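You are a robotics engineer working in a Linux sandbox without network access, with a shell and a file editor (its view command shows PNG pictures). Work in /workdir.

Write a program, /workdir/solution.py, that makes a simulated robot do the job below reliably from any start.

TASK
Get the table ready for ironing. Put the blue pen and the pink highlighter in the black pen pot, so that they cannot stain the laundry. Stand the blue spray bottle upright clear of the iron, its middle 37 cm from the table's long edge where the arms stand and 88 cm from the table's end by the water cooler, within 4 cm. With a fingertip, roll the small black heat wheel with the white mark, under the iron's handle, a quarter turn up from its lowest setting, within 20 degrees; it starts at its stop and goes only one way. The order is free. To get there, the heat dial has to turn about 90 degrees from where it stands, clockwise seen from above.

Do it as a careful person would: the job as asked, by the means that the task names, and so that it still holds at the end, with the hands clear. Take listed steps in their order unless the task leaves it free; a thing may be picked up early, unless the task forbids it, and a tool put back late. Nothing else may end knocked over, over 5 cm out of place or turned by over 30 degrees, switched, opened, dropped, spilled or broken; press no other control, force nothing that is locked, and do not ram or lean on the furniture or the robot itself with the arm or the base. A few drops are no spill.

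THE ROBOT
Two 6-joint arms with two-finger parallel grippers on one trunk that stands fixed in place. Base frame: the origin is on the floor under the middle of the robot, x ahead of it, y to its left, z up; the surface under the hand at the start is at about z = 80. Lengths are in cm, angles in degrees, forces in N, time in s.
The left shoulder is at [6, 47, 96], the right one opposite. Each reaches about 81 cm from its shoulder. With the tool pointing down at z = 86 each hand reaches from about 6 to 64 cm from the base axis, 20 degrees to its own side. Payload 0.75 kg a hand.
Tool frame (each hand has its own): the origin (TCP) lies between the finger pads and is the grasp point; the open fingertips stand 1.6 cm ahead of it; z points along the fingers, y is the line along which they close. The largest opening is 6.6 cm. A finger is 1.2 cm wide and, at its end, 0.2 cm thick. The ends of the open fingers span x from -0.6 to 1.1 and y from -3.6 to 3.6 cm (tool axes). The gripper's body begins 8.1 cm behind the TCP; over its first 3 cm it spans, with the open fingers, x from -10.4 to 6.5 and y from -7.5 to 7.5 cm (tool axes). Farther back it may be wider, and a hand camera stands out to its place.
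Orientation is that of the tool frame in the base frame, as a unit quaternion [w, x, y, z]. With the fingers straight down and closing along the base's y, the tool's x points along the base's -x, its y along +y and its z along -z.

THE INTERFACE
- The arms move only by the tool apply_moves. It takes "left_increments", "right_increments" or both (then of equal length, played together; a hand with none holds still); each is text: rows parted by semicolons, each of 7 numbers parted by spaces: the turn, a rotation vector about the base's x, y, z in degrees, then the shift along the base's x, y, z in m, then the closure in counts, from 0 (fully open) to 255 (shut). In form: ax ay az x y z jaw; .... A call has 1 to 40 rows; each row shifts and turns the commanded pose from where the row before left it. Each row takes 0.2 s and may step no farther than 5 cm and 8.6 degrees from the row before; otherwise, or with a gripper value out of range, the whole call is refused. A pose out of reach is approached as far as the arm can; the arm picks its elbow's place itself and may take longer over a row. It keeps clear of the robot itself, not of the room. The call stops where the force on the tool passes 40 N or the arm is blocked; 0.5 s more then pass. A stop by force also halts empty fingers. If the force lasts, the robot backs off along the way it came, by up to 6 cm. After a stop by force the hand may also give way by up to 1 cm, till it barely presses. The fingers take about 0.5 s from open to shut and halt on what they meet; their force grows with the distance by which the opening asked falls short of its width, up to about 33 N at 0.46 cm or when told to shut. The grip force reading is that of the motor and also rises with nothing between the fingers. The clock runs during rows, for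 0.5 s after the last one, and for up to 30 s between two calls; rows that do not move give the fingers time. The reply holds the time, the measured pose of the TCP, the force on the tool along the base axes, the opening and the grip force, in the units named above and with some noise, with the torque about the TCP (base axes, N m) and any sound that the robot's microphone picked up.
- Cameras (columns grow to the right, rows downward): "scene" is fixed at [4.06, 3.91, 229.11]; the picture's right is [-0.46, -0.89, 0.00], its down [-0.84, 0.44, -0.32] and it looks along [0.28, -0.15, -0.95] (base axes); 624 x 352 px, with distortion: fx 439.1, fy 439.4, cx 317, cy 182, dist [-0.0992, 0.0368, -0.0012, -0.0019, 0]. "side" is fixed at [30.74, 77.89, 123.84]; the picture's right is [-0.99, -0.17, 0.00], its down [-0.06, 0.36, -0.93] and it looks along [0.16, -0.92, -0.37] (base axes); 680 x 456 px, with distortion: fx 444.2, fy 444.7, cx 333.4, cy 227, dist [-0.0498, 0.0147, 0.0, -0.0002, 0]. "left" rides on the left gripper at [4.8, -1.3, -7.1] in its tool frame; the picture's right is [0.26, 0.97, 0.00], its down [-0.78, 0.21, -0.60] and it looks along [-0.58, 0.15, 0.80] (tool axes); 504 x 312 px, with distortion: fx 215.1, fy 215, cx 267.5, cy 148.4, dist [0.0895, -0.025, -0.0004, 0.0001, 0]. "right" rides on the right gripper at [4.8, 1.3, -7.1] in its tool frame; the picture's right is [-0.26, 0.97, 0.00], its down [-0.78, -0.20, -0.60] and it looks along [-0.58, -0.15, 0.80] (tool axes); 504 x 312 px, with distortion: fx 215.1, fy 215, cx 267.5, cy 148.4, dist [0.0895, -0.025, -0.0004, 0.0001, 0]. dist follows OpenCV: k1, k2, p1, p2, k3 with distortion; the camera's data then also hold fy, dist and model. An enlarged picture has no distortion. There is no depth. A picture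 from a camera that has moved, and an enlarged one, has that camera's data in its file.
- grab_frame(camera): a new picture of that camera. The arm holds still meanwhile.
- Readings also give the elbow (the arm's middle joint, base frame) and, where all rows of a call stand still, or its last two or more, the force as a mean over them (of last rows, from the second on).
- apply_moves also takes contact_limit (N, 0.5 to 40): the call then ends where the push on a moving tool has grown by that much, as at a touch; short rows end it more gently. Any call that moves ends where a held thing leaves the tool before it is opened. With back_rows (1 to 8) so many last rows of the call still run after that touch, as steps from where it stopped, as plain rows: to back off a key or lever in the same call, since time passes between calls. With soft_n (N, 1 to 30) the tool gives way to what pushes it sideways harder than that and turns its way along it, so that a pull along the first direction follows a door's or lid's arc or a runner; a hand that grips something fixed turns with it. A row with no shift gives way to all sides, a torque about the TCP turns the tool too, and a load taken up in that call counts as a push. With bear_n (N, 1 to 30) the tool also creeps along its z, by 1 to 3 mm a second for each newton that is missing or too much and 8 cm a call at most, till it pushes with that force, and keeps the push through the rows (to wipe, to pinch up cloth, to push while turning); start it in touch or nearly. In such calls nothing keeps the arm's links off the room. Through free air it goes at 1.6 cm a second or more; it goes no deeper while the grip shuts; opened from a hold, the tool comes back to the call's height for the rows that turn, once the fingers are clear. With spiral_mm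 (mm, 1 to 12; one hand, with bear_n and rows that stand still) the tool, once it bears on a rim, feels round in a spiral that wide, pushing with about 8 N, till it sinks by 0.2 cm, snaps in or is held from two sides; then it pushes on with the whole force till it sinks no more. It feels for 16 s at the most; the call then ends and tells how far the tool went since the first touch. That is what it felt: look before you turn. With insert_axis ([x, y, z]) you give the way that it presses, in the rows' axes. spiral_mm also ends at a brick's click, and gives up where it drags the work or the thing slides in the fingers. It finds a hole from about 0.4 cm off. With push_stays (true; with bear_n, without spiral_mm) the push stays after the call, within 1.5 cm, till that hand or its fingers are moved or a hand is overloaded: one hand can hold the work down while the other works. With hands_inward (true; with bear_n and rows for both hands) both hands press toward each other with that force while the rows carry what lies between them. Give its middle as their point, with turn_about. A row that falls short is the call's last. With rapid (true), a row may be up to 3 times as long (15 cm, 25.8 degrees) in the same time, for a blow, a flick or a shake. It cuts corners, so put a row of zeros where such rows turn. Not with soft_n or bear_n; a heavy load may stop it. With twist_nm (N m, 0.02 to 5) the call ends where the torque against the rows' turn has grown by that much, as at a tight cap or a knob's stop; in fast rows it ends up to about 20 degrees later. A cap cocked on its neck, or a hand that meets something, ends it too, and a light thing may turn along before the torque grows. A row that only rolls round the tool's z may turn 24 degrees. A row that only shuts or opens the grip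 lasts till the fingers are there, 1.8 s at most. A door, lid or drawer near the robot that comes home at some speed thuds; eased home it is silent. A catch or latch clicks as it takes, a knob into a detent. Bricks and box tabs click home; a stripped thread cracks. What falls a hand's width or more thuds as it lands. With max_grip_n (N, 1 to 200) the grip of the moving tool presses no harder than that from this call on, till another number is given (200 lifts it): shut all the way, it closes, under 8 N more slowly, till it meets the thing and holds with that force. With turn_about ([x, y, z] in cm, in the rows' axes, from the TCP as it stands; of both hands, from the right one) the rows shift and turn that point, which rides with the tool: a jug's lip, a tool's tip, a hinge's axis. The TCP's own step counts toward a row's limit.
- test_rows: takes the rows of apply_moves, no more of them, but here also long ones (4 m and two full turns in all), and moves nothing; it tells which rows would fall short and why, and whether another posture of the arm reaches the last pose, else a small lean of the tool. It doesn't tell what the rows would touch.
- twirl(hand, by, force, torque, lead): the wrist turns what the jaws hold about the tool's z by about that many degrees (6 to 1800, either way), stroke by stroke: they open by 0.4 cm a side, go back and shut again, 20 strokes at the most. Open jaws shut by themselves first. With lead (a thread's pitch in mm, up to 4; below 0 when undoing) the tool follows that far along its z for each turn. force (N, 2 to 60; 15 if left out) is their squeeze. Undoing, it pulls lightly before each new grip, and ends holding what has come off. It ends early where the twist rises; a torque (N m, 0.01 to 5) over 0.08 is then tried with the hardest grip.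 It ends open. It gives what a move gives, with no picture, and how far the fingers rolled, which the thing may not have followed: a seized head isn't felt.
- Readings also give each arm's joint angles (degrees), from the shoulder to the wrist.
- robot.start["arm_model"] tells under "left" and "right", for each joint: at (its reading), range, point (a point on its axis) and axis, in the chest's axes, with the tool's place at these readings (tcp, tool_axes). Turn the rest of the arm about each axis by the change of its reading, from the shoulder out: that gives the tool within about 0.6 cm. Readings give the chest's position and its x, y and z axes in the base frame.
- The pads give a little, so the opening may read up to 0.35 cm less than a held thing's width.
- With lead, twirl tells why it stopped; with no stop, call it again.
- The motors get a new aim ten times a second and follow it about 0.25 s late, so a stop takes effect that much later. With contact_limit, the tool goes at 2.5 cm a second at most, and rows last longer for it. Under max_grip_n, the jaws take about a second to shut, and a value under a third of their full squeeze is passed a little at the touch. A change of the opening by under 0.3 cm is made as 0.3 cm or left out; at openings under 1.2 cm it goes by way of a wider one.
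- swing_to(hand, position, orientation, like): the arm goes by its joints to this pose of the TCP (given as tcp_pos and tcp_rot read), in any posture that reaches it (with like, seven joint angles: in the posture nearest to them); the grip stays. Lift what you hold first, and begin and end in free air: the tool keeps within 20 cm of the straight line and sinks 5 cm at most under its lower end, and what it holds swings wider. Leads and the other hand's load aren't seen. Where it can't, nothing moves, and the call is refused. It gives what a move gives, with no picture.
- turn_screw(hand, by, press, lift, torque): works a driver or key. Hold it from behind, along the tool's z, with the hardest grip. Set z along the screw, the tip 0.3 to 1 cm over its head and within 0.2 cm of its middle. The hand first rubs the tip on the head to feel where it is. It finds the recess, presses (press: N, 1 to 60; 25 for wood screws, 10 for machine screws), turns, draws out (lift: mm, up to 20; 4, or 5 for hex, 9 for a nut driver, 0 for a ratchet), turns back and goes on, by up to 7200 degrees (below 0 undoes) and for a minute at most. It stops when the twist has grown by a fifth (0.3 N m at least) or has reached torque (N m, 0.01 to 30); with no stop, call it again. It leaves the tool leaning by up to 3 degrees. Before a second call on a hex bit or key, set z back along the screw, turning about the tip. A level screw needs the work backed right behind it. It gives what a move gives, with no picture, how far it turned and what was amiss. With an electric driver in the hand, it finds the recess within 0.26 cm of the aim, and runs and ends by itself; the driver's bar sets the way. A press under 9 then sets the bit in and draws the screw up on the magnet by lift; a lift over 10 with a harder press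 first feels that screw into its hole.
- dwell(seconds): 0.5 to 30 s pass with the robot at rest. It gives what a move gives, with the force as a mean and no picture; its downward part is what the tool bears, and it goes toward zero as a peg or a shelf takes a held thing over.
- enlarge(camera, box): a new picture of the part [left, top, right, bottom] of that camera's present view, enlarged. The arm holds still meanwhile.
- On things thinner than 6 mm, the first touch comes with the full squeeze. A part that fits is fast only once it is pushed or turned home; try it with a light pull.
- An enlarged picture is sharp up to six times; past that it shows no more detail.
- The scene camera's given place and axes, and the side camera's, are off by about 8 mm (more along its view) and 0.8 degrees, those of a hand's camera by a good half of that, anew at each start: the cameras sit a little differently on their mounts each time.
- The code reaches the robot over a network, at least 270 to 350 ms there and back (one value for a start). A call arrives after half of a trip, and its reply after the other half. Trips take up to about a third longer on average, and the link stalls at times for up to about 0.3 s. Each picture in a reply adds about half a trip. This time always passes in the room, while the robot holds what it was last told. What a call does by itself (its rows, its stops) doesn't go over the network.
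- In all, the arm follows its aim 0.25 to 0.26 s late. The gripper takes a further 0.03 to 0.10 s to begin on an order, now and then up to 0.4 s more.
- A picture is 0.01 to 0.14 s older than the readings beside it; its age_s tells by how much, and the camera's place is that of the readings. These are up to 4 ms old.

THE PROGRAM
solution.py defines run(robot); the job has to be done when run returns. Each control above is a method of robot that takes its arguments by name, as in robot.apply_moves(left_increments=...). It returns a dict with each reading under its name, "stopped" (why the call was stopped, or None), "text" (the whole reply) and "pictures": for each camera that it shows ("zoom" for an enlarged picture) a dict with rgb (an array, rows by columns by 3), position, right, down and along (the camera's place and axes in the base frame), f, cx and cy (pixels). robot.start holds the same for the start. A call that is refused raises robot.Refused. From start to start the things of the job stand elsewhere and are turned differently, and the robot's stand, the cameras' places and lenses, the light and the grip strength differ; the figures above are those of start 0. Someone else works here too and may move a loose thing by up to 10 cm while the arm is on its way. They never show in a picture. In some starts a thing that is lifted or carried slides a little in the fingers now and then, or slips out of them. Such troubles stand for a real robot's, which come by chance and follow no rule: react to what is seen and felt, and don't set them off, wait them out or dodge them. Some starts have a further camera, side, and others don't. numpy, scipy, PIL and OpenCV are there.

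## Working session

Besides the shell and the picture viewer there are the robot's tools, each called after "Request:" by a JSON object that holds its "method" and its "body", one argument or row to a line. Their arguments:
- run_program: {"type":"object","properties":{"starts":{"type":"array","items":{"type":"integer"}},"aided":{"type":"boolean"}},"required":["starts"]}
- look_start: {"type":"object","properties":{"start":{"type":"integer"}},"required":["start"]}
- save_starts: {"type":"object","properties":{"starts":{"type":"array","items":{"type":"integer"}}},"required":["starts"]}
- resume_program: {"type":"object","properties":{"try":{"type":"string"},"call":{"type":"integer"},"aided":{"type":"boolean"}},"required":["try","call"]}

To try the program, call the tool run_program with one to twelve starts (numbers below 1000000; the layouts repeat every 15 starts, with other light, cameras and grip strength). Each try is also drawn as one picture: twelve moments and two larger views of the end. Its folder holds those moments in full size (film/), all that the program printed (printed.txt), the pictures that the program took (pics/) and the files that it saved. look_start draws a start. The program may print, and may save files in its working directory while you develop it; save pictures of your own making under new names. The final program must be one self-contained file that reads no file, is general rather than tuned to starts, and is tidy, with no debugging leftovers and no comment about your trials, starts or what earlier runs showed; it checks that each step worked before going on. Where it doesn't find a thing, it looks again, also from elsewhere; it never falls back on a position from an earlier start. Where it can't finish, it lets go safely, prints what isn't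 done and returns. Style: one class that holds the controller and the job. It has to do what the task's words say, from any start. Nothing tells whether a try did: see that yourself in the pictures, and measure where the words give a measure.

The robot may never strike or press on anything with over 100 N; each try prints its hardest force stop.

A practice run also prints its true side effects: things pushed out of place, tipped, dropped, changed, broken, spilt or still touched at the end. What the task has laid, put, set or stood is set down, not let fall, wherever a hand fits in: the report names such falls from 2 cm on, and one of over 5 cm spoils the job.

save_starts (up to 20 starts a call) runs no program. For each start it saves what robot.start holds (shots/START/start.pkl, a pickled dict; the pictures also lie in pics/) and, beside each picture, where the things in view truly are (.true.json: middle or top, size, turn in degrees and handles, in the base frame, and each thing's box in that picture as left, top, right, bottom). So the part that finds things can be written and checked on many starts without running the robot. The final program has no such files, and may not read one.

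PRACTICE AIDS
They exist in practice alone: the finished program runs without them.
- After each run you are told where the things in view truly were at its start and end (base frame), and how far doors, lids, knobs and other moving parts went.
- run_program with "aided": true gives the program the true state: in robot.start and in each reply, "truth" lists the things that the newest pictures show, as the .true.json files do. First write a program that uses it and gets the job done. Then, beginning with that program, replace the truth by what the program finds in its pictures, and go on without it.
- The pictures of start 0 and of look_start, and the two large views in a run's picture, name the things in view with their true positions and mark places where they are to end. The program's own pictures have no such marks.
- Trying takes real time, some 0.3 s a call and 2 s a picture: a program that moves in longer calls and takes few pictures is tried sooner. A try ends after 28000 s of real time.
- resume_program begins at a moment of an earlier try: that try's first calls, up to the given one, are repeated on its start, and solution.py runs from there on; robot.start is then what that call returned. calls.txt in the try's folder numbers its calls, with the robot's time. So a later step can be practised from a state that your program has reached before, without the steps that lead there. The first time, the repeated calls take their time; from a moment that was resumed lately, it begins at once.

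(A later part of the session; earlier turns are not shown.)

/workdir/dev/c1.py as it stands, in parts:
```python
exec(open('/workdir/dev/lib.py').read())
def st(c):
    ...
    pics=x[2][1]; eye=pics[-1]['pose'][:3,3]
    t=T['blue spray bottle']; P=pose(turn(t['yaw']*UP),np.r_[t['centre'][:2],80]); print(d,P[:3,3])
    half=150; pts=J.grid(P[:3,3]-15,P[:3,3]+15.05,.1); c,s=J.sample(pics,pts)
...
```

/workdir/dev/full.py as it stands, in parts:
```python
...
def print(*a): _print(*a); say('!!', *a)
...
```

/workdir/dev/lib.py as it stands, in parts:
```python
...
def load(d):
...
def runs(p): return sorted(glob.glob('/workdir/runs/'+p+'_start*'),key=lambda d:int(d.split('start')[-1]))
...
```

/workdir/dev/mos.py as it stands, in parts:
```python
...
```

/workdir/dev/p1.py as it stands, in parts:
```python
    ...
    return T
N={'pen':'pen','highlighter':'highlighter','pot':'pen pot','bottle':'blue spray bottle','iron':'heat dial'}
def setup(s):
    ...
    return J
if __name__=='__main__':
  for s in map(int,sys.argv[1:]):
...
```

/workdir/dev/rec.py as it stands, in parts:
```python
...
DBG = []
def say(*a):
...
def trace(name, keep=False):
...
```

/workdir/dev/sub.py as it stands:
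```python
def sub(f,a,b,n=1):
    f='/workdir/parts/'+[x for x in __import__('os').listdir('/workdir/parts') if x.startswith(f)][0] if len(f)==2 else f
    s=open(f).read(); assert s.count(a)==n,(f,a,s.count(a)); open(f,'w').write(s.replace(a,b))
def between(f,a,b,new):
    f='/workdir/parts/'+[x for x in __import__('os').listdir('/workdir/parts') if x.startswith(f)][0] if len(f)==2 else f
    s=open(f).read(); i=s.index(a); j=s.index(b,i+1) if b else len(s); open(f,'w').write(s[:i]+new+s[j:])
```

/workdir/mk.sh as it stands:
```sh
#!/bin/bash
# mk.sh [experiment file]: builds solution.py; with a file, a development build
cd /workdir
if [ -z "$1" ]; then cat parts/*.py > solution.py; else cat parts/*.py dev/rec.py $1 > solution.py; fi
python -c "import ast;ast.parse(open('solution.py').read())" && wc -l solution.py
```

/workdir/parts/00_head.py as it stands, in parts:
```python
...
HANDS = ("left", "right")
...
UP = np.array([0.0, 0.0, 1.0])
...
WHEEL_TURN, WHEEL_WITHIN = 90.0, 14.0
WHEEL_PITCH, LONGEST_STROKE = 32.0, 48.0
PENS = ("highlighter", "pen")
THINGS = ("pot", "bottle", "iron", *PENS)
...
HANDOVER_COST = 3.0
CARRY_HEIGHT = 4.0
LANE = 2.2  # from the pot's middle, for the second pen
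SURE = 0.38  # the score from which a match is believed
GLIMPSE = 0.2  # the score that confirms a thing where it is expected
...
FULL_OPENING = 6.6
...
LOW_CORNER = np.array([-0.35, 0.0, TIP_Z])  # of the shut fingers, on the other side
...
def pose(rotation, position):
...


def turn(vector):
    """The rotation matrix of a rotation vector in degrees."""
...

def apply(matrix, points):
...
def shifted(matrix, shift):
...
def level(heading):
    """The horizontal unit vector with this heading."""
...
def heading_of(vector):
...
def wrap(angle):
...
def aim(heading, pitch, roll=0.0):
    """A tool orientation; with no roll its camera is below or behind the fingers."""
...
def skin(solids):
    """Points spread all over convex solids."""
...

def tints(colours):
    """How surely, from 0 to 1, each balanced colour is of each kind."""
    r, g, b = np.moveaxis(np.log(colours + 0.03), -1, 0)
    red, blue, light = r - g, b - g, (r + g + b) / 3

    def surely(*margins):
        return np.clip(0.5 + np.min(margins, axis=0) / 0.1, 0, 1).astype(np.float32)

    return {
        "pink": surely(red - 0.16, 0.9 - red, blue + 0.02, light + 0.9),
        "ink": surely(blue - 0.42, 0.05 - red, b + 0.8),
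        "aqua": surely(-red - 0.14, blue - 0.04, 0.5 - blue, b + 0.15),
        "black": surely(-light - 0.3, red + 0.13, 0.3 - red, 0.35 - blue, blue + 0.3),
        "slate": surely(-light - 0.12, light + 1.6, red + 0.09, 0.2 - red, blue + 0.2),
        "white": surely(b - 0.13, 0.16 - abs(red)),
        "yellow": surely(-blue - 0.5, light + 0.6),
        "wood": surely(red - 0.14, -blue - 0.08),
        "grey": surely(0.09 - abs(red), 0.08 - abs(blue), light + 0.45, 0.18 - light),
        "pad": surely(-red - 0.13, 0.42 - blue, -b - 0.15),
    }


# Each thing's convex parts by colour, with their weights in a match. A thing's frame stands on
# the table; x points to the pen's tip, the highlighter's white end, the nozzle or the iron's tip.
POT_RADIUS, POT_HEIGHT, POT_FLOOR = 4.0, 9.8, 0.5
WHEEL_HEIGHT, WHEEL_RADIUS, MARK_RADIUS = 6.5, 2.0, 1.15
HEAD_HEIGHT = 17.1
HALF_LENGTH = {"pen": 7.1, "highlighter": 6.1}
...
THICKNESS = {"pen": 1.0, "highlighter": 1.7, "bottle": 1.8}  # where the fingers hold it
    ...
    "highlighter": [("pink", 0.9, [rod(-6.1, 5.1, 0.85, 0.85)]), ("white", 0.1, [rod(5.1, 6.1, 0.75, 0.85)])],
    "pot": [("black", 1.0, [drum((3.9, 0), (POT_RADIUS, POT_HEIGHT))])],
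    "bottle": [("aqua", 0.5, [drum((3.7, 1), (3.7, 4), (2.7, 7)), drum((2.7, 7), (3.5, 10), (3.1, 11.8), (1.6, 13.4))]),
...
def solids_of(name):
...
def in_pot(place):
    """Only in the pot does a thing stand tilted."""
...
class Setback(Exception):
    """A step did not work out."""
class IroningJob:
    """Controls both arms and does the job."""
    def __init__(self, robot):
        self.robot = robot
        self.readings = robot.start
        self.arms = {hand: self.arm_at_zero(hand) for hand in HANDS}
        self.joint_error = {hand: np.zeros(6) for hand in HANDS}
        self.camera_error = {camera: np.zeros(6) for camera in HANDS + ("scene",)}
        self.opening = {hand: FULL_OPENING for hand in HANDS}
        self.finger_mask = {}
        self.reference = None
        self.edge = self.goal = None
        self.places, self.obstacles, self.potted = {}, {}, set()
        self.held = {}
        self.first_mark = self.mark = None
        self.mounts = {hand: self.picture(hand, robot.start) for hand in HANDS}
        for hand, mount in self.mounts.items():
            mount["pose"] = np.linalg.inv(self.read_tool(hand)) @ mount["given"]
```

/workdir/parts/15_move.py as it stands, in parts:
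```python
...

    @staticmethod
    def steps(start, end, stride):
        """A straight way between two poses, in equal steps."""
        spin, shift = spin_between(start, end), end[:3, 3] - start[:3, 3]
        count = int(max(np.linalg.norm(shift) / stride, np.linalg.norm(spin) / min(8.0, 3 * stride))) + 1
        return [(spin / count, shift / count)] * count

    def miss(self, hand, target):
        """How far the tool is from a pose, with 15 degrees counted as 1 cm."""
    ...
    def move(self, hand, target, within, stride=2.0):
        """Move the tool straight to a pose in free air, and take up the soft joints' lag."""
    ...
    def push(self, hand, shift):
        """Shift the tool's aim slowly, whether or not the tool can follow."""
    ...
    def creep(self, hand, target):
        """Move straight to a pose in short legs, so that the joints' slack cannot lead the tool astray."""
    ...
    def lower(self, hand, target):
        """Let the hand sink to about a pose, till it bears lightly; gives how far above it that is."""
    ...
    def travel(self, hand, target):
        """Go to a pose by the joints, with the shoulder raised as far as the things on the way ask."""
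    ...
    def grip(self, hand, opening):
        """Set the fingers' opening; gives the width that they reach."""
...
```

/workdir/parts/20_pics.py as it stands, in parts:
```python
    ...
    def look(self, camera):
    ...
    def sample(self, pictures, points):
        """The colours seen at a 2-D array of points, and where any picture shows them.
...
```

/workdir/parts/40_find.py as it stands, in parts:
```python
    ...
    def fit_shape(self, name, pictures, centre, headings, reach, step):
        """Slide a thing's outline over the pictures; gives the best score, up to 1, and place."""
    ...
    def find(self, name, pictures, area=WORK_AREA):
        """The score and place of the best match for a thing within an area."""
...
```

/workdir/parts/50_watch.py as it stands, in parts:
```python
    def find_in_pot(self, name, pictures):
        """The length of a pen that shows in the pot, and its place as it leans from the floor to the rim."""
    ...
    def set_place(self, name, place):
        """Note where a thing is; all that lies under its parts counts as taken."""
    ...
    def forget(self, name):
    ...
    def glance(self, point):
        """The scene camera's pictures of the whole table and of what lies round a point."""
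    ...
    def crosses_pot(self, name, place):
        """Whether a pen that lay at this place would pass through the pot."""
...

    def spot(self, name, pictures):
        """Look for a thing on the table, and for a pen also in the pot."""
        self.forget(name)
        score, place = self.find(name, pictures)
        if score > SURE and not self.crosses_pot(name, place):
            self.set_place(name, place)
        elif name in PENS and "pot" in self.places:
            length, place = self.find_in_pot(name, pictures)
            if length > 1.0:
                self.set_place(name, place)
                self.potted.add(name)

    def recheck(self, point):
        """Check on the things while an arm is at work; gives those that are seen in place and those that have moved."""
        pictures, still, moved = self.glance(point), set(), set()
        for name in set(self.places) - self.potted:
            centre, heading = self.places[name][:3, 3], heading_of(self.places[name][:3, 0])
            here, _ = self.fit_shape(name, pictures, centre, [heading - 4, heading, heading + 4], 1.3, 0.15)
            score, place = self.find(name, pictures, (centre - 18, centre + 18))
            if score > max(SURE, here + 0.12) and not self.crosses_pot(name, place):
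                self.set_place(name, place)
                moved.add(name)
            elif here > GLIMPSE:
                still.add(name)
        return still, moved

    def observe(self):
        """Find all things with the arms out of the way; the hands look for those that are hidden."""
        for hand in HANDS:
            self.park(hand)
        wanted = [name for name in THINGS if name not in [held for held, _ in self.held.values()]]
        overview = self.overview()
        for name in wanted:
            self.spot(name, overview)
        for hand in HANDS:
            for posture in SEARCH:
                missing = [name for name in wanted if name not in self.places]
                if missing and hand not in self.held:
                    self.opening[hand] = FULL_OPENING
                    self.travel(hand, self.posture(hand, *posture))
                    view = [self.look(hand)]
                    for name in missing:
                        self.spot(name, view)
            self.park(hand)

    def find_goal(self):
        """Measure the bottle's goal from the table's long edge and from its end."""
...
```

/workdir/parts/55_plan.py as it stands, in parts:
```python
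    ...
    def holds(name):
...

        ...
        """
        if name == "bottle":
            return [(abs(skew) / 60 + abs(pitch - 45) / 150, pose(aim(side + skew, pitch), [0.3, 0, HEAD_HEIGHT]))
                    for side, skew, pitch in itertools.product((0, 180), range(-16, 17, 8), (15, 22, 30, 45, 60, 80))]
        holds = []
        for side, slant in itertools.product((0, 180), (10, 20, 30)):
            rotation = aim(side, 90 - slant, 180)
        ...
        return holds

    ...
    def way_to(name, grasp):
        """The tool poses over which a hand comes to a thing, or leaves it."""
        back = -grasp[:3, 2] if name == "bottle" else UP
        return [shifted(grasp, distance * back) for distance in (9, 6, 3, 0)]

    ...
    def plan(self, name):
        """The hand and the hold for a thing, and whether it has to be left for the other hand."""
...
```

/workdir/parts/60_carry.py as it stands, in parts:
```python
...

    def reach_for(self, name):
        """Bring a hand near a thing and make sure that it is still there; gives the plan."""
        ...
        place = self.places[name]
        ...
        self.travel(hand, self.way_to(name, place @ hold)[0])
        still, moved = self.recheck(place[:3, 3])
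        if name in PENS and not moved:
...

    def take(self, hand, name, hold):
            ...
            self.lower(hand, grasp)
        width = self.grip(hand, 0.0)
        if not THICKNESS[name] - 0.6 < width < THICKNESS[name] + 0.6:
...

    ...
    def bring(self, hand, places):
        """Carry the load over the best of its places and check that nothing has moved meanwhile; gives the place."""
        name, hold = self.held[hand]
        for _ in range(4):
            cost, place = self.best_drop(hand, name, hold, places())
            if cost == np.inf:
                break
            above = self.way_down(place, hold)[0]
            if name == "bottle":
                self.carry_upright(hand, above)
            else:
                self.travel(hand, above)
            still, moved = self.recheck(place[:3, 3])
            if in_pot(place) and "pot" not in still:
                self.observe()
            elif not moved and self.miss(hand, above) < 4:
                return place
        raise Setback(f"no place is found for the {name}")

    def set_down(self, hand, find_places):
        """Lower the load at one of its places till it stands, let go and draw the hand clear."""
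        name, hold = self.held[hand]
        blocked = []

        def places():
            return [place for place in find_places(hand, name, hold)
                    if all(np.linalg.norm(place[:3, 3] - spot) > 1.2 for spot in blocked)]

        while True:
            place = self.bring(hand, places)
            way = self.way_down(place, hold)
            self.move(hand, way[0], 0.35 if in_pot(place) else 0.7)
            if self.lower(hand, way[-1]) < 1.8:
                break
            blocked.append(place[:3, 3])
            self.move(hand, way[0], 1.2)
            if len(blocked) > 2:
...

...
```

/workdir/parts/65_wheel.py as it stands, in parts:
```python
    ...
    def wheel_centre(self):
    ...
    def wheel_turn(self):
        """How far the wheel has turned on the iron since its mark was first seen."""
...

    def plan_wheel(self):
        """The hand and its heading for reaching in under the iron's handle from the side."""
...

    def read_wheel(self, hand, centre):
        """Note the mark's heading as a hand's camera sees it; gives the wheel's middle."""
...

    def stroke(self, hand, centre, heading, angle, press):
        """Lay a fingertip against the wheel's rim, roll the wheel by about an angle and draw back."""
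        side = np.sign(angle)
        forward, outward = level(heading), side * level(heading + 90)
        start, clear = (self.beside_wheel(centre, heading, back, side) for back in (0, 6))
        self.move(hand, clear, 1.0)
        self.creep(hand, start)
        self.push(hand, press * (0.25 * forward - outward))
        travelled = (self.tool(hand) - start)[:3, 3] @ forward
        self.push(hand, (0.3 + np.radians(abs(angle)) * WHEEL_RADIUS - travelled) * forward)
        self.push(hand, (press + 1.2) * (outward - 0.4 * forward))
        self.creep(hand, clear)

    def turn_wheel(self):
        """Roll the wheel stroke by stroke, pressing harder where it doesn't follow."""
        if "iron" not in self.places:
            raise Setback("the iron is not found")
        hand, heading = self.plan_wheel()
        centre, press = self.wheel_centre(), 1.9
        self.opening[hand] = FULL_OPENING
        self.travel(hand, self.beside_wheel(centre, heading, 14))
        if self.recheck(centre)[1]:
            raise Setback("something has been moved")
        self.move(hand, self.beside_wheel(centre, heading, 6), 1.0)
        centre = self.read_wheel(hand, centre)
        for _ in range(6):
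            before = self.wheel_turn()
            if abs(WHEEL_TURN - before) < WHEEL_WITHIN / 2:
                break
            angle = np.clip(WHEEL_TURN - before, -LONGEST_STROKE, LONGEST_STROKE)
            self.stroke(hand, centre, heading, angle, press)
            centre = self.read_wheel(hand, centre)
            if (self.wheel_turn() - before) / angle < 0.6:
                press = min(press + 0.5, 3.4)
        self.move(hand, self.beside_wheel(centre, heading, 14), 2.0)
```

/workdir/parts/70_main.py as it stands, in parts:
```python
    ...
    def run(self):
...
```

```bash
cd /workdir && python - <<'E'
exec(open('/workdir/dev/sub.py').read())
between('00','def tints(colours):','# Each thing','''def tints(colours):
    """How surely, from 0 to 1, each balanced colour is of each kind."""
    r, g, b = np.moveaxis(np.log(colours + 0.03), -1, 0)
    red, blue, light = r - g, b - g, (r + g + b) / 3

    def surely(*margins):
        return np.clip(0.5 + np.min(margins, axis=0) / 0.1, 0, 1).astype(np.float32)

    pink = surely(red - 0.16, 0.9 - red, blue + 0.02, light + 0.9)
    ink = surely(blue - 0.42, 0.05 - red, b + 0.8)
    neutral = surely(red + 0.13, 0.3 - red, 0.35 - blue, blue + 0.3)
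    return {
        "pink": pink,
        "ink": ink,
        "aqua": surely(-red - 0.14, blue - 0.04, 0.5 - blue, blue - red + b / 2 - 0.22),
        "black": np.minimum(neutral, surely((-light - 0.5) / 9)),
        "mesh or pen": np.max([np.minimum(neutral, surely((-light - 0.25) / 2)), pink, ink], axis=0),
        "slate": surely(-light - 0.12, light + 1.6, red + 0.09, 0.2 - red, blue + 0.2),
        "white": surely(b - 0.13, 0.16 - abs(red)),
        "yellow": surely(-blue - 0.5, light + 0.6),
        "wood": surely(red - 0.14, -blue - 0.08),
        "grey": surely(0.09 - abs(red), 0.08 - abs(blue), light + 0.45, 0.18 - light),
        "pad": surely(-red - 0.13, 0.42 - blue, -b - 0.15),
    }


''')
sub('00','"pot": [("black", 1.0,','"pot": [("mesh or pen", 1.0,')
E
cat > dev/f1.py <<'E'
# replays find() on the overviews of some runs, against the truth
exec(open('/workdir/dev/lib.py').read())
N={'pen':'pen','highlighter':'highlighter','pot':'pen pot','bottle':'blue spray bottle','iron':'heat dial'}
def truth_at(J,n):
    T={}
    for r in J.L['log'][:n+1]:
        for t in r.get('truth',[]): T[t['name']]=t
    return T
def report(J,tag,pics,T):
    s=tag
    for n in THINGS:
        J.places={}
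        sc,P=J.find(n,pics); t=T[N[n]]
        e=np.hypot(*(P[:2,3]-t['centre'][:2])) if P is not None else -1
        a=wrap(heading_of(P[:3,0])-(90 if n=='iron' else t.get('yaw',0))) if P is not None and n!='pot' else 0
        s+=' | %s%s %.2f e%4.1f a%4.0f'%(n[:3],'^' if n in PENS and t['centre'][2]>82 else ' ',sc,e,a)
    print(s,flush=True)
if __name__=='__main__':
  for p in sys.argv[1:]:
    for d in runs(p):
        J=load(d); X=[x for x in J.L['dbg'] if x[0]=='find' and x[2][0]=='pot' and len(x[2][1])>3]
        if not X: report(J,d[-11:],J.got('survey')[0][0],J.T); continue
        for x in X[:1]+X[3:4]+X[-1:]: report(J,d[-11:],x[2][1],truth_at(J,x[1]))
E
python dev/f1.py 007 019
```

```text
/007_start0 | pot  0.75 e 0.3 a   0 | bot  0.68 e 0.3 a 178 | iro  0.71 e 0.4 a  -3 | hig  0.89 e 0.4 a-180 | pen  0.67 e 0.4 a   0
/007_start1 | pot  0.63 e 0.1 a   0 | bot  0.72 e 0.1 a 178 | iro  0.67 e 0.4 a  -2 | hig  0.87 e 0.2 a-180 | pen  0.63 e 0.1 a   1
/007_start3 | pot  0.64 e 0.3 a   0 | bot  0.71 e 0.4 a-180 | iro  0.65 e 0.6 a  -2 | hig  0.90 e 0.7 a-179 | pen  0.66 e 0.6 a  -0
/007_start5 | pot  0.76 e 0.3 a   0 | bot  0.73 e 0.4 a 178 | iro  0.70 e 0.5 a  -3 | hig  0.90 e 0.2 a-180 | pen  0.54 e 0.3 a  -1
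/007_start6 | pot  0.85 e 0.3 a   0 | bot  0.68 e 0.4 a-180 | iro  0.67 e 0.6 a  -3 | hig  0.89 e 0.2 a-180 | pen  0.67 e 0.2 a   1
/007_start7 | pot  0.68 e 0.6 a   0 | bot  0.69 e 0.6 a-180 | iro  0.60 e 0.5 a  -2 | hig  0.62 e 0.6 a 179 | pen  0.54 e 0.6 a  -1
/007_start8 | pot  0.76 e 0.6 a   0 | bot  0.65 e 0.6 a-178 | iro  0.68 e 1.2 a  -3 | hig  0.85 e 0.9 a-180 | pen  0.55 e 0.6 a  -0
/007_start9 | pot  0.63 e 0.4 a   0 | bot  0.70 e 0.5 a 178 | iro  0.65 e 0.6 a  -2 | hig  0.89 e 0.3 a-180 | pen  0.57 e 0.6 a  -2
007_start10 | pot  0.66 e 0.3 a   0 | bot  0.74 e 0.4 a 178 | iro  0.72 e 0.7 a  -3 | hig  0.90 e 0.5 a 180 | pen  0.66 e 0.3 a  -0
007_start11 | pot  0.73 e 0.6 a   0 | bot  0.66 e 0.5 a-178 | iro  0.73 e 0.3 a  -3 | hig  0.89 e 0.3 a-180 | pen  0.62 e 0.4 a   0
007_start12 | pot  0.75 e 0.1 a   0 | bot  0.72 e 0.1 a-180 | iro  0.66 e 0.6 a  -3 | hig  0.77 e 0.5 a-180 | pen  0.63 e 0.2 a   0
007_start14 | pot  0.72 e 0.1 a   0 | bot  0.74 e 0.3 a 178 | iro  0.71 e 0.4 a  -3 | hig  0.91 e 0.2 a-180 | pen  0.67 e 0.3 a  -0
/019_start0 | pot  0.74 e 0.4 a   0 | bot  0.67 e 0.3 a 177 | iro  0.72 e 0.3 a  -3 | hig  0.89 e 0.3 a-180 | pen  0.66 e 0.4 a   0
/019_start0 | pot  0.74 e 0.4 a   0 | bot  0.50 e 0.5 a 172 | iro  0.73 e 0.4 a  -3 | hig  0.89 e 0.3 a-180 | pen  0.66 e 0.3 a   0
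/019_start0 | pot  0.71 e 0.6 a   0 | bot  0.50 e 0.5 a 172 | iro  0.72 e 0.6 a -21 | hig^ 0.60 e 0.6 a-166 | pen^ 0.50 e 1.3 a  12
/019_start1 | pot  0.64 e 0.1 a   0 | bot  0.72 e 0.1 a 178 | iro  0.66 e 0.3 a  -2 | hig  0.88 e 0.1 a-180 | pen  0.63 e 0.2 a   1
/019_start1 | pot  0.63 e 0.1 a   0 | bot  0.72 e 0.1 a 178 | iro  0.66 e 0.3 a  -2 | hig  0.88 e 0.1 a 180 | pen  0.63 e 0.2 a   1
/019_start1 | pot  0.55 e 0.1 a   0 | bot  0.72 e 0.1 a 178 | iro  0.67 e 0.3 a  -2 | hig^ 0.20 e 3.5 a  74 | pen^ 0.31 e 6.1 a-134
/019_start2 | pot  0.73 e 0.3 a   0 | bot  0.74 e 0.3 a 178 | iro  0.70 e 0.4 a  -2 | hig  0.87 e 0.3 a 180 | pen  0.68 e 0.3 a  -1
/019_start2 | pot  0.73 e 0.3 a   0 | bot  0.58 e 0.5 a 144 | iro  0.70 e 0.4 a  -2 | hig^ 0.00 e-1.0 a   0 | pen  0.68 e 0.3 a  -1
/019_start2 | pot  0.70 e 0.3 a   0 | bot  0.58 e 0.5 a 144 | iro  0.69 e 0.5 a  -3 | hig  0.89 e 0.3 a-179 | pen^ 0.17 e 2.6 a  20
/019_start3 | pot  0.64 e 0.3 a   0 | bot  0.72 e 0.4 a 178 | iro  0.65 e 0.6 a  -2 | hig  0.91 e 0.6 a-179 | pen  0.66 e 0.7 a  -0
/019_start3 | pot  0.64 e 0.2 a   0 | bot  0.57 e 0.1 a 159 | iro  0.66 e 0.6 a  -2 | hig  0.88 e 0.3 a-180 | pen  0.66 e 0.7 a  -0
/019_start3 | pot  0.59 e 0.2 a   0 | bot  0.57 e 0.1 a 159 | iro  0.65 e 0.7 a  -3 | hig^ 0.63 e 1.9 a-144 | pen  0.66 e 0.6 a  -0
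```

```bash
cd /workdir && cat > dev/f2.py <<'E'
# scores of the checks with an arm at work, against the truth
exec(open('/workdir/dev/f1.py').read().split("if __name__")[0])
for d in runs(sys.argv[1]):
    J=load(d); seen=set(); k=0
    for x in J.L['dbg']:
        if x[0]!='find' or len(x[2][1])!=2 or x[1] in seen: continue
        seen.add(x[1]); pics=x[2][1]; T=truth_at(J,x[1]); s='%s #%d'%(d[-7:],x[1]); k+=1
        if k>int(sys.argv[2]): break
        for n in THINGS:
            t=T[N[n]]
            if n in PENS and t['centre'][2]>82 or t['centre'][2]>88: s+=' |'+' '*27; continue
            h={'iron':90,'pot':0,'pen':t.get('yaw',0)}.get(n,t.get('yaw',0)+180); c=np.r_[t['centre'][:2],80]; P=pose(turn(h*UP),c); J.places={}
            here,_=J.fit_shape(n,pics,c,[h-4,h,h+4],1.3,.15); sc,F=J.find(n,pics,(c-18,c+18))
            shown=J.sample(pics,apply(P,skin(solids_of(n)))[None])[1].mean()
            s+=' | %s v%.1f %5.2f %5.2f d%4.1f'%(n[:3],shown,here,sc,np.linalg.norm(F[:3,3]-c) if F is not None else -1)
        print(s,flush=True)
E
python dev/f2.py 019 12
```

```text
_start0 #57 | pot v1.0  0.66  0.65 d 0.4 | bot v1.0  0.67  0.68 d 0.3 | iro v1.0  0.69  0.70 d 0.3 | hig v1.0  0.89  0.89 d 0.3 | pen v0.7  0.21  0.21 d 7.6
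_start0 #65 | pot v1.0  0.80  0.77 d 0.3 |                            | iro v1.0  0.68  0.70 d 0.2 | hig v1.0  0.87  0.89 d 0.3 | pen v1.0  0.65  0.67 d 0.3
_start0 #74 | pot v0.5  0.18  0.28 d19.0 |                            | iro v1.0  0.68  0.70 d 0.2 | hig v1.0  0.89  0.89 d 0.3 | pen v0.2  0.23  0.23 d 4.2
_start0 #82 | pot v0.8  0.38  0.39 d 0.5 |                            | iro v1.0  0.68  0.71 d 0.1 | hig v1.0  0.88  0.88 d 0.3 | pen v0.4  0.32  0.32 d 4.2
_start0 #91 | pot v0.7  0.37  0.37 d 1.3 |                            | iro v1.0  0.65  0.67 d 0.2 | hig v0.8  0.63  0.65 d 0.4 | pen v0.5  0.38  0.39 d 3.9
_start0 #112 | pot v0.3  0.27  0.27 d19.7 | bot v0.9  0.56  0.57 d 0.4 | iro v1.0  0.67  0.69 d 0.3 | hig v0.4  0.23  0.25 d 1.0 | pen v0.4  0.26  0.27 d 4.0
_start0 #119 | pot v1.0  0.80  0.76 d 0.2 |                            | iro v1.0  0.65  0.68 d 0.2 | hig v1.0  0.88  0.89 d 0.3 | pen v1.0  0.64  0.66 d 0.3
_start0 #167 | pot v1.0  0.79  0.76 d 0.3 | bot v1.0  0.50  0.51 d 0.5 | iro v1.0  0.68  0.69 d 0.3 | hig v0.6  0.65  0.66 d 0.8 | pen v1.0  0.64  0.66 d 0.3
_start0 #203 | pot v1.0  0.79  0.76 d 0.3 | bot v1.0  0.48  0.49 d 0.3 | iro v1.0  0.67  0.69 d 0.3 | hig v0.7  0.70  0.71 d 0.5 | pen v1.0  0.63  0.65 d 0.1
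_start0 #215 | pot v1.0  0.78  0.75 d 0.3 | bot v1.0  0.49  0.50 d 0.5 | iro v1.0  0.67  0.69 d 0.1 |                            | pen v1.0  0.66  0.68 d 0.3
_start0 #246 | pot v1.0  0.81  0.77 d 0.4 | bot v1.0  0.50  0.51 d 0.5 | iro v1.0  0.66  0.68 d 0.1 | hig v0.3  0.35  0.35 d 0.5 | pen v1.0  0.65  0.67 d 0.3
_start0 #256 | pot v0.0  0.09  0.34 d20.8 | bot v0.9  0.43  0.43 d 0.4 | iro v1.0  0.68  0.70 d 0.2 |                            | pen v0.1  0.06  0.21 d 8.7
_start1 #60 | pot v1.0  0.63  0.62 d 0.1 | bot v0.0  0.07  0.00 d-1.0 | iro v1.0  0.61  0.65 d 0.3 | hig v0.0  0.04  0.00 d-1.0 | pen v1.0  0.21  0.22 d 0.6
_start1 #71 | pot v1.0  0.62  0.61 d 0.0 | bot v0.0  0.09  0.00 d-1.0 | iro v1.0  0.60  0.64 d 0.3 | hig v0.0  0.05  0.00 d-1.0 | pen v1.0  0.20  0.21 d 0.7
_start1 #82 | pot v1.0  0.76  0.73 d 0.2 | bot v1.0  0.68  0.68 d 0.1 | iro v1.0  0.58  0.60 d 0.1 | hig v0.4  0.44  0.43 d 0.1 | pen v1.0  0.21  0.22 d 0.6
_start1 #101 | pot v1.0  0.70  0.68 d 0.2 | bot v1.0  0.70  0.70 d 0.1 | iro v1.0  0.62  0.65 d 0.2 | hig v0.2  0.32  0.32 d 0.2 | pen v1.0  0.21  0.22 d 0.6
_start1 #117 | pot v0.8  0.48  0.47 d 0.9 | bot v1.0  0.70  0.70 d 0.1 | iro v1.0  0.59  0.62 d 0.1 |                            | pen v0.0  0.02  0.00 d-1.0
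_start1 #136 | pot v1.0  0.68  0.66 d 0.1 | bot v1.0  0.69  0.70 d 0.2 | iro v1.0  0.57  0.60 d 0.1 |                            | pen v1.0  0.60  0.64 d 0.2
_start1 #145 | pot v1.0  0.60  0.58 d 0.2 | bot v1.0  0.73  0.73 d 0.1 | iro v1.0  0.59  0.61 d 0.1 |                            |                           
_start1 #166 | pot v1.0  0.61  0.59 d 0.1 | bot v0.9  0.62  0.63 d 0.2 | iro v1.0  0.64  0.67 d 0.5 |                            |                           
_start1 #223 | pot v1.0  0.54  0.52 d 0.1 | bot v0.0  0.10  0.00 d-1.0 | iro v1.0  0.60  0.64 d 0.2 |                            |                           
_start1 #234 | pot v1.0  0.54  0.52 d 0.1 | bot v0.0  0.09  0.00 d-1.0 | iro v1.0  0.60  0.64 d 0.3 |                            |                           
_start1 #245 | pot v1.0  0.55  0.54 d 0.1 | bot v0.0  0.05  0.00 d-1.0 | iro v1.0  0.60  0.64 d 0.2 |                            |                           
_start1 #256 | pot v1.0  0.54  0.52 d 0.1 | bot v0.0  0.08  0.00 d-1.0 | iro v1.0  0.60  0.63 d 0.2 |                            |                           
_start2 #60 | pot v0.9  0.64  0.63 d 0.4 | bot v1.0  0.73  0.74 d 0.3 | iro v1.0  0.64  0.70 d 0.4 | hig v1.0  0.84  0.85 d 0.3 | pen v0.0  0.03  0.00 d-1.0
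_start2 #68 | pot v1.0  0.85  0.83 d 0.3 |                            | iro v1.0  0.60  0.64 d 0.2 | hig v1.0  0.85  0.86 d 0.3 | pen v1.0  0.66  0.69 d 0.3
_start2 #86 | pot v1.0  0.76  0.75 d 0.3 | bot v1.0  0.54  0.57 d 0.1 | iro v1.0  0.62  0.65 d 0.3 | hig v0.6  0.59  0.60 d 0.4 | pen v1.0  0.18  0.19 d 0.2
_start2 #105 | pot v1.0  0.79  0.77 d 0.3 | bot v1.0  0.54  0.57 d 0.1 | iro v1.0  0.61  0.65 d 0.3 | hig v0.6  0.59  0.59 d 2.7 | pen v1.0  0.19  0.19 d 0.2
_start2 #115 | pot v0.0  0.05  0.38 d26.4 | bot v1.0  0.53  0.56 d 0.3 | iro v1.0  0.67  0.70 d 0.4 |                            | pen v1.0  0.59  0.62 d 0.1
_start2 #128 | pot v0.0  0.06  0.39 d26.4 | bot v1.0  0.54  0.57 d 0.2 | iro v1.0  0.67  0.70 d 0.4 |                            | pen v1.0  0.59  0.61 d 0.1
_start2 #141 | pot v0.0  0.05  0.39 d26.3 | bot v1.0  0.54  0.56 d 0.2 | iro v1.0  0.66  0.69 d 0.5 |                            | pen v1.0  0.58  0.61 d 0.1
_start2 #154 | pot v0.0  0.05  0.38 d26.4 | bot v1.0  0.53  0.56 d 0.2 | iro v1.0  0.66  0.70 d 0.5 |                            | pen v1.0  0.58  0.61 d 0.1
_start2 #166 | pot v1.0  0.74  0.72 d 0.3 | bot v1.0  0.54  0.56 d 0.1 | iro v1.0  0.64  0.68 d 0.4 |                            | pen v1.0  0.19  0.20 d 0.2
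_start2 #184 | pot v1.0  0.84  0.81 d 0.3 | bot v1.0  0.54  0.58 d 0.5 | iro v1.0  0.60  0.65 d 0.3 | hig v1.0  0.88  0.87 d 0.1 | pen v1.0  0.65  0.68 d 0.2
_start2 #202 | pot v1.0  0.77  0.74 d 0.4 | bot v1.0  0.55  0.58 d 0.5 | iro v1.0  0.61  0.65 d 0.3 | hig v1.0  0.88  0.87 d 0.1 | pen v1.0  0.65  0.69 d 0.4
_start2 #213 | pot v0.9  0.69  0.68 d 0.4 | bot v1.0  0.52  0.56 d 0.3 | iro v1.0  0.65  0.68 d 0.4 | hig v1.0  0.86  0.88 d 0.0 |                           
_start3 #60 | pot v0.5  0.45  0.45 d 0.9 | bot v1.0  0.70  0.71 d 0.5 | iro v1.0  0.61  0.64 d 0.5 | hig v1.0  0.86  0.86 d 0.6 | pen v0.3  0.08  0.00 d-1.0
_start3 #68 | pot v1.0  0.61  0.61 d 0.3 |                            | iro v1.0  0.54  0.58 d 0.6 | hig v1.0  0.86  0.86 d 0.6 | pen v1.0  0.64  0.68 d 0.8
_start3 #79 | pot v0.2  0.24  0.32 d23.5 |                            | iro v1.0  0.60  0.63 d 0.9 | hig v1.0  0.89  0.89 d 0.6 | pen v1.0  0.13  0.00 d-1.0
_start3 #87 | pot v0.3  0.15  0.32 d23.4 | bot v0.1  0.13  0.19 d 1.0 | iro v1.0  0.60  0.63 d 0.8 | hig v1.0  0.86  0.86 d 0.7 | pen v0.9  0.13  0.18 d 5.4
_start3 #96 | pot v1.0  0.38  0.37 d 0.9 |                            | iro v1.0  0.54  0.58 d 0.6 | hig v1.0  0.86  0.86 d 0.7 | pen v1.0  0.15  0.15 d 0.5
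_start3 #117 | pot v0.9  0.46  0.49 d 1.9 | bot v1.0  0.71  0.72 d 0.3 | iro v1.0  0.55  0.60 d 0.6 | hig v1.0  0.87  0.87 d 0.7 | pen v1.0  0.14  0.00 d-1.0
_start3 #124 | pot v1.0  0.63  0.63 d 0.3 |                            | iro v1.0  0.53  0.57 d 0.5 | hig v1.0  0.86  0.86 d 0.7 | pen v1.0  0.64  0.68 d 0.7
_start3 #139 | pot v1.0  0.72  0.73 d 0.3 | bot v1.0  0.51  0.52 d 0.5 | iro v1.0  0.57  0.61 d 0.6 | hig v0.2  0.29  0.29 d 0.7 | pen v1.0  0.13  0.00 d-1.0
_start3 #149 | pot v1.0  0.65  0.64 d 0.3 | bot v1.0  0.51  0.53 d 0.5 | iro v1.0  0.53  0.56 d 0.6 |                            | pen v1.0  0.29  0.31 d 0.4
_start3 #166 | pot v0.9  0.50  0.50 d 0.5 | bot v1.0  0.51  0.53 d 0.5 | iro v1.0  0.53  0.56 d 0.5 | hig v0.0  0.00  0.00 d-1.0 | pen v1.0  0.33  0.35 d 0.3
_start3 #176 | pot v1.0  0.57  0.56 d 0.7 | bot v1.0  0.53  0.58 d 0.1 | iro v1.0  0.56  0.59 d 0.6 |                            | pen v0.0  0.04  0.00 d-1.0
_start3 #222 | pot v1.0  0.65  0.64 d 0.4 | bot v1.0  0.51  0.53 d 0.4 | iro v1.0  0.62  0.66 d 0.6 |                            | pen v1.0  0.13  0.14 d 0.4
```

```bash
cd /workdir && python - <<'E'
exec(open('/workdir/dev/sub.py').read())
between('50','    def spot(self','    def observe','''    def spot(self, name, pictures):
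        """Look for a thing on the table, and for a pen also in the pot.

        From the scene camera, a pen that lies behind the pot may seem to be in it.
        """
        credible = pictures[-1]["camera"] in HANDS or (name in self.places and in_pot(self.places[name]))
        self.forget(name)
        score, place = self.find(name, pictures)
        if score > SURE and not self.crosses_pot(name, place):
            self.set_place(name, place)
        elif name in PENS and "pot" in self.places and credible:
            length, place = self.find_in_pot(name, pictures)
            if length > 1.0:
                self.set_place(name, place)
                self.potted.add(name)

    def disturbed(self, point, target):
        """Whether the scene camera, past a working arm, shows a thing moved or the target's place empty."""
        pictures = self.glance(point)
        for name in set(self.places) - self.potted:
            place = self.places[name]
            centre, heading = place[:3, 3], heading_of(place[:3, 0])
            here, _ = self.fit_shape(name, pictures, centre, [heading - 4, heading, heading + 4], 1.3, 0.15)
            score, found = self.find(name, pictures, (centre - 18, centre + 18))
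            if score > max(SURE, here + 0.12) and 1.5 < np.linalg.norm(found[:3, 3] - centre) < 13:
                if not self.crosses_pot(name, found):
                    return True
            _, shown = self.sample(pictures, apply(place, skin(solids_of(name)))[None])
            if name == target and shown.mean() > 0.75 and here < GLIMPSE:
                return True
        return False

''')
between('60','    def reach_for','        width = self.grip','''    def confirm(self, hand, name):
        """Make sure that a thing is still in its place before the hand; a pen's place is set more exactly."""
        place = self.places[name]
        if self.disturbed(place[:3, 3], name if name == "bottle" else None):
            raise Setback("something has been moved")
        if name in PENS:
            score, seen = self.fit_shape(name, [self.look(hand)], place[:3, 3], [heading_of(place[:3, 0])], 6.0, 0.1)
            along, across, _ = apply(np.linalg.inv(place), seen[:3, 3])
            if score < GLIMPSE or abs(along) > 2.5 or abs(across) > 1.8:
                raise Setback(f"the {name} is no longer where it was seen")
            self.set_place(name, shifted(place, across * place[:3, 1]))

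    def take(self, hand, name, hold):
        """Come to a thing in two legs with a look after each, close the fingers on it and lift it."""
        self.opening[hand] = FULL_OPENING
        self.travel(hand, self.way_to(name, self.places[name] @ hold)[0])
        self.confirm(hand, name)
        far, near, _ = self.way_to(name, self.places[name] @ hold)
        self.move(hand, far, 1.0)
        self.move(hand, near, 0.7)
        self.confirm(hand, name)
        _, near, grasp = self.way_to(name, self.places[name] @ hold)
        if name == "bottle":
            self.move(hand, grasp, 0.5)
        else:
            self.opening[hand] = THICKNESS[name] + 3
            self.move(hand, near, 0.35)
            self.lower(hand, grasp)
''')
between('55','''        back = -grasp[:3, 2] if name == "bottle" else UP''','''    @staticmethod
    def way_down''','''        if name == "bottle":
            return [shifted(grasp, -distance * grasp[:3, 2]) for distance in (9, 4.5, 0)]
        return [shifted(grasp, height * UP) for height in (9, 3, 0)]

''')
sub('55','over which a hand comes to a thing, or leaves it.','over which a hand comes to a thing.')
between('60','            still, moved = self.recheck(place[:3, 3])','        raise Setback(f"no place is found','''            if self.disturbed(place[:3, 3], "pot" if in_pot(place) else None):
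                self.observe()
            elif self.miss(hand, above) < 4:
                return place
''')
between('60','        while True:\n            place = self.bring',None,'''        for _ in range(4):
            place = self.bring(hand, places)
            way = self.way_down(place, hold)
            self.move(hand, way[0], 0.35 if in_pot(place) else 0.7)
            if self.lower(hand, way[-1]) > LONGEST_SLIDE:
                blocked.append(place[:3, 3])
            elif not (in_pot(place) and self.disturbed(place[:3, 3], "pot")):
                break
            self.move(hand, way[0], 1.2)
        else:
            raise Setback(f"something is in the way of the {name}")
        del self.held[hand]
        self.set_place(name, place)
        self.grip(hand, FULL_OPENING if name == "bottle" else THICKNESS[name] + 1.5)
        self.withdraw(hand)

    def withdraw(self, hand):
        """Draw the hand away from its work: backward from under the iron's handle, else upward."""
        tool = self.tool(hand)
        at_wheel = "iron" in self.places and np.linalg.norm(tool[:3, 3] - self.wheel_centre()) < 8
        self.move(hand, shifted(tool, 7 * (-tool[:3, 2] if at_wheel else UP)), 2.0, stride=1.0)

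    def put_away(self, name):
        """Bring a thing to where it belongs, or to where the other hand can take it."""
        for needed in (name, "pot") if name in PENS else (name,):
            if needed not in self.places:
                raise Setback(f"the {needed} is not found")
        if self.goal is None:
            self.find_goal()
        hand, hold, handover = self.plan(name)
        self.take(hand, name, hold)
        self.set_down(hand, self.handover_places if handover else self.goal_places)
''')
sub('00','CARRY_HEIGHT = 4.0\n','CARRY_HEIGHT = 4.5\nLONGEST_SLIDE = 3.3  # a load that bears higher than this stands on something\n')
sub('00','WHEEL_PITCH, LONGEST_STROKE = 32.0, 48.0','WHEEL_PITCH, LONGEST_STROKE = 32.0, 46.0')
between('65','''    @staticmethod
    def beside_wheel''','    def plan_wheel','''    @staticmethod
    def beside_wheel(centre, heading, back):
        """The tool's pose with its left fingertip beside the wheel's rim, or drawn back from there."""
        rotation, outward = aim(heading, WHEEL_PITCH, 180), level(heading + 90)
        tip = centre + (WHEEL_RADIUS + 0.25 + min(back / 4, 1.5)) * outward - 1.1 * level(heading) - 0.7 * UP
        return pose(rotation, tip - FULL_OPENING / 2 * outward - rotation @ LOW_CORNER - back * rotation[:, 2])

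''')
between('65','    def stroke',None,'''    def stroke(self, hand, centre, heading, angle, press):
        """Lay a fingertip against the wheel's rim, roll the wheel clockwise by an angle and draw back."""
        forward, outward = level(heading), level(heading + 90)
        start, clear = (self.beside_wheel(centre, heading, back) for back in (0, 6))
        self.move(hand, clear, 1.0)
        self.creep(hand, start)
        self.push(hand, press * (0.25 * forward - outward))
        end, aimed = self.tool(hand)[:3, 3] @ forward + np.radians(angle) * WHEEL_RADIUS, 0.0
        while (rest := end - self.tool(hand)[:3, 3] @ forward) > 0.15 and aimed < 3.0:
            self.push(hand, (rest + 0.1) * forward)
            aimed += rest + 0.1
        self.push(hand, (press + 1.2) * (outward - 0.4 * forward))
        self.creep(hand, clear)

    def turn_wheel(self):
        """Roll the wheel stroke by stroke: harder where it doesn't follow, and softer where the iron gives way."""
        if "iron" not in self.places:
            raise Setback("the iron is not found")
        hand, heading = self.plan_wheel()
        centre = self.wheel_centre()
        self.opening[hand] = FULL_OPENING
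        self.travel(hand, self.beside_wheel(centre, heading, 14))
        if self.disturbed(centre, "iron"):
            raise Setback("something has been moved")
        self.move(hand, self.beside_wheel(centre, heading, 6), 1.0)
        centre = self.read_wheel(hand, centre)
        for _ in range(5):
            before, last_centre = self.wheel_turn(), centre
            if WHEEL_TURN - before < WHEEL_WITHIN / 2:
                break
            angle = min(WHEEL_TURN - before, LONGEST_STROKE)
            self.stroke(hand, centre, heading, angle, self.press)
            centre = self.read_wheel(hand, centre)
            if np.linalg.norm(centre - last_centre) > 0.5:
                self.press *= 0.7
            elif self.wheel_turn() - before < angle / 3:
                self.press = min(self.press + 0.3, 2.4)
        self.move(hand, self.beside_wheel(centre, heading, 14), 2.0)
''')
sub('00','        self.first_mark = self.mark = None\n','        self.first_mark = self.mark = None\n        self.press = 1.8  # how far the fingertip is aimed into the wheel\'s rim\n')
E
cat > dev/full.py <<'E'
for n in ('put_away','take','set_down','travel','lower','recover','observe','turn_wheel','carry_upright','stroke','confirm'): trace(n)
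for n in ('calibrate','find','find_in_pot','plan','bring','find_mark','disturbed'): trace(n,True)
_fs = IroningJob.fit_shape
def fit_shape(self, name, pictures, centre, headings, reach, step):
    r = _fs(self, name, pictures, centre, headings, reach, step)
    if reach == 6.0 and step == 0.1:
        say('= handfit', name, '%.2f' % r[0], apply(np.linalg.inv(self.places[name]), r[1][:3, 3])[:2]); DBG.append(('handfit', self.robot.n, [name, pictures, centre, headings], {}, r))
    return r
IroningJob.fit_shape = fit_shape
_print = print; SETBACKS = []
def print(*a):
    _print(*a); say('!!', *a); SETBACKS.append(a)
    if len(SETBACKS) > 5: raise RuntimeError('too many setbacks')
def experiment(j): j.run()
E
./mk.sh dev/full.py; grep -n "recheck\|reach_for" parts/*.py
```

```text
1341 solution.py
```

Request:
{"method": "run_program", "body": {
  "starts": [0,1,2,3],
  "aided": true
}}

```text
start 0: the program ran to its end; ended at 472 s after 238 calls; force stops 0; side effects: none; picture: runs/020_start0/film.png
truly, at the start (base frame, cm): heat dial middle [69.0, -21.0, 86.3], turned to 0.0 degrees (shut 0.0, open 210.0); pen middle [40.1, 27.9, 80.5], turned -149.0 degrees; pen pot middle [44.5, 16.5, 84.9], turned 171.0 degrees; highlighter middle [44.7, -4.3, 80.8], turned 91.0 degrees; blue spray bottle middle [51.0, -5.0, 86.9], turned -90.0 degrees; packing table top [84.0, 17.0, 80.0], turned -90.0 degrees; strip of tape middle [36.5, -79.8, 80.0], turned -90.0 degrees; trigger middle [51.0, -1.5, 94.3], turned to -0.0 degrees (shut 0.0, open 20.0); strip of tape middle [42.5, -79.8, 80.0], turned -90.0 degrees; spray head middle [51.0, -3.9, 89.5], turned -90.0 degrees; strip of tape middle [48.5, -79.8, 80.0], turned -90.0 degrees; creased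 handkerchief middle [65.8, -61.3, 80.1], its own corners [[51.8, -48.6, 80.1], [52.7, -73.4, 80.2], [78.2, -73.1, 80.1], [77.3, -48.2, 80.1]], 100% lying open
truly, at the end (base frame, cm): heat dial middle [69.0, -21.0, 86.3], turned to 92.8 degrees (shut 0.0, open 210.0); pen middle [44.7, 18.7, 86.6], turned -172.0 degrees; pen pot middle [44.5, 16.6, 84.9], turned 172.0 degrees; highlighter middle [44.6, 16.9, 85.9], turned -162.0 degrees; blue spray bottle middle [59.6, 25.8, 86.9], turned -51.0 degrees; packing table top [84.0, 17.0, 80.0], turned -90.0 degrees; strip of tape middle [36.5, -79.8, 80.0], turned -90.0 degrees; strip of tape middle [42.5, -79.8, 80.0], turned -90.0 degrees; strip of tape middle [48.5, -79.8, 80.0], turned -90.0 degrees
truly, parts that move: heat dial turns from 0 (shut) to 210 (open) degrees: 0 at the start, 0 to 92.8 on the way, 92.8 at the end; trigger turns from 0 (shut) to 20 (open) degrees: -0 at the start, -0 to -0 on the way, -0 at the end
The table is ready for ironing.

start 1: the program ran to its end; ended at 489 s after 236 calls; force stops 0; side effects: none; picture: runs/020_start1/film.png
truly, at the start (base frame, cm): heat dial middle [69.0, -31.0, 86.3], turned to 0.0 degrees (shut 0.0, open 210.0); pen middle [38.6, 15.6, 80.5], turned -73.0 degrees; pen pot middle [46.0, -3.5, 84.9], turned 37.0 degrees; highlighter middle [33.5, -22.8, 80.8], turned 52.0 degrees; blue spray bottle middle [51.0, -15.0, 86.9], turned -90.0 degrees; packing table top [84.0, 7.0, 80.0], turned -90.0 degrees; trigger middle [51.0, -11.5, 94.3], turned to -0.0 degrees (shut 0.0, open 20.0); spray head middle [51.0, -13.9, 89.5], turned -90.0 degrees; strip of tape middle [36.5, -89.8, 80.0], turned -90.0 degrees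; strip of tape middle [42.5, -89.8, 80.0], turned -90.0 degrees; strip of tape middle [48.5, -89.8, 80.0], turned -90.0 degrees
truly, at the end (base frame, cm): heat dial middle [69.0, -31.0, 86.3], turned to 89.9 degrees (shut 0.0, open 210.0); pen middle [43.6, -3.0, 87.3], turned -52.0 degrees; pen pot middle [46.0, -3.5, 84.9], turned 37.0 degrees; highlighter middle [46.5, -1.7, 86.5], turned -111.0 degrees; blue spray bottle middle [60.7, 17.2, 86.9], turned -25.0 degrees; packing table top [84.0, 7.0, 80.0], turned -90.0 degrees; strip of tape middle [36.5, -89.8, 80.0], turned -90.0 degrees
truly, parts that move: heat dial turns from 0 (shut) to 210 (open) degrees: 0 at the start, 0 to 89.9 on the way, 89.9 at the end; trigger turns from 0 (shut) to 20 (open) degrees: -0 at the start, -0 to -0 on the way, -0 at the end
The table is ready for ironing.

start 2: the program ran to its end; ended at 464 s after 236 calls; force stops 0; side effects: none; picture: runs/020_start2/film.png
truly, at the start (base frame, cm): heat dial middle [69.0, -21.0, 86.3], turned to 0.0 degrees (shut 0.0, open 210.0); pen middle [48.3, 34.1, 80.5], turned 100.0 degrees; pen pot middle [42.4, 8.4, 84.9], turned 173.0 degrees; highlighter middle [31.9, -21.3, 80.8], turned -103.0 degrees; blue spray bottle middle [51.0, -5.0, 86.9], turned -90.0 degrees; packing table top [84.0, 17.0, 80.0], turned -90.0 degrees; strip of tape middle [36.5, -79.8, 80.0], turned -90.0 degrees; strip of tape middle [42.5, -79.8, 80.0], turned -90.0 degrees; trigger middle [51.0, -1.5, 94.3], turned to -0.0 degrees (shut 0.0, open 20.0); spray head middle [51.0, -3.9, 89.5], turned -90.0 degrees; strip of tape middle [48.5, -79.8, 80.0], turned -90.0 degrees; creased handkerchief middle [65.8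, -61.3, 80.1], its own corners [[51.8, -48.6, 80.1], [52.8, -73.4, 80.2], [78.2, -73.1, 80.1], [77.3, -48.2, 80.1]], 100% lying open
truly, at the end (base frame, cm): heat dial middle [69.0, -21.0, 86.3], turned to 96.2 degrees (shut 0.0, open 210.0); pen middle [42.5, 7.8, 86.4], turned -39.0 degrees; pen pot middle [42.4, 8.4, 84.9], turned 173.0 degrees; highlighter middle [43.4, 9.5, 86.3], turned -126.0 degrees; blue spray bottle middle [60.7, 27.0, 86.9], turned -52.0 degrees; packing table top [84.0, 17.0, 80.0], turned -90.0 degrees; strip of tape middle [36.5, -79.8, 80.0], turned -90.0 degrees; strip of tape middle [42.5, -79.8, 80.0], turned -90.0 degrees; strip of tape middle [48.5, -79.8, 80.0], turned -90.0 degrees
truly, parts that move: heat dial turns from 0 (shut) to 210 (open) degrees: 0 at the start, 0 to 96.2 on the way, 96.2 at the end; trigger turns from 0 (shut) to 20 (open) degrees: -0 at the start, -0 to -0 on the way, -0 at the end
Setback: the pen slipped out of the fingers
The table is ready for ironing.

start 3: the program ran to its end; ended at 526 s after 269 calls; force stops 1, the hardest at 52 N; side effects: none; picture: runs/020_start3/film.png
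truly, at the start (base frame, cm): heat dial middle [69.0, -21.0, 86.3], turned to 0.0 degrees (shut 0.0, open 210.0); pen middle [48.5, 29.4, 80.5], turned 98.0 degrees; pen pot middle [45.2, 15.0, 84.9], turned -173.0 degrees; highlighter middle [42.8, -30.4, 80.8], turned 5.0 degrees; blue spray bottle middle [51.0, -5.0, 86.9], turned -90.0 degrees; packing table top [84.0, 17.0, 80.0], turned -90.0 degrees; strip of tape middle [36.5, -79.8, 80.0], turned -90.0 degrees; trigger middle [51.0, -1.5, 94.3], turned to -0.0 degrees (shut 0.0, open 20.0); strip of tape middle [42.5, -79.8, 80.0], turned -90.0 degrees; spray head middle [51.0, -3.9, 89.5], turned -90.0 degrees; strip of tape middle [48.5, -79.8, 80.0], turned -90.0 degrees
truly, at the end (base frame, cm): heat dial middle [69.0, -21.0, 86.3], turned to 97.1 degrees (shut 0.0, open 210.0); pen middle [45.9, 15.6, 86.3], turned -8.0 degrees; pen pot middle [45.2, 15.0, 84.9], turned -173.0 degrees; highlighter middle [45.9, 14.1, 86.2], turned 175.0 degrees; blue spray bottle middle [59.9, 26.6, 86.9], turned -51.0 degrees; packing table top [84.0, 17.0, 80.0], turned -90.0 degrees; strip of tape middle [36.5, -79.8, 80.0], turned -90.0 degrees; strip of tape middle [42.5, -79.8, 80.0], turned -90.0 degrees; strip of tape middle [48.5, -79.8, 80.0], turned -90.0 degrees
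truly, parts that move: heat dial turns from 0 (shut) to 210 (open) degrees: 0 at the start, 0 to 97.1 on the way, 97.1 at the end; trigger turns from 0 (shut) to 20 (open) degrees: -0 at the start, -0 to -0 on the way, -0 at the end
Setback: the left arm was stopped in row 1 (left hand): the force on the tool passed its limit at 52 N (the readings are from after the stop); the commanded pose is now the measured one
The table is ready for ironing.
```

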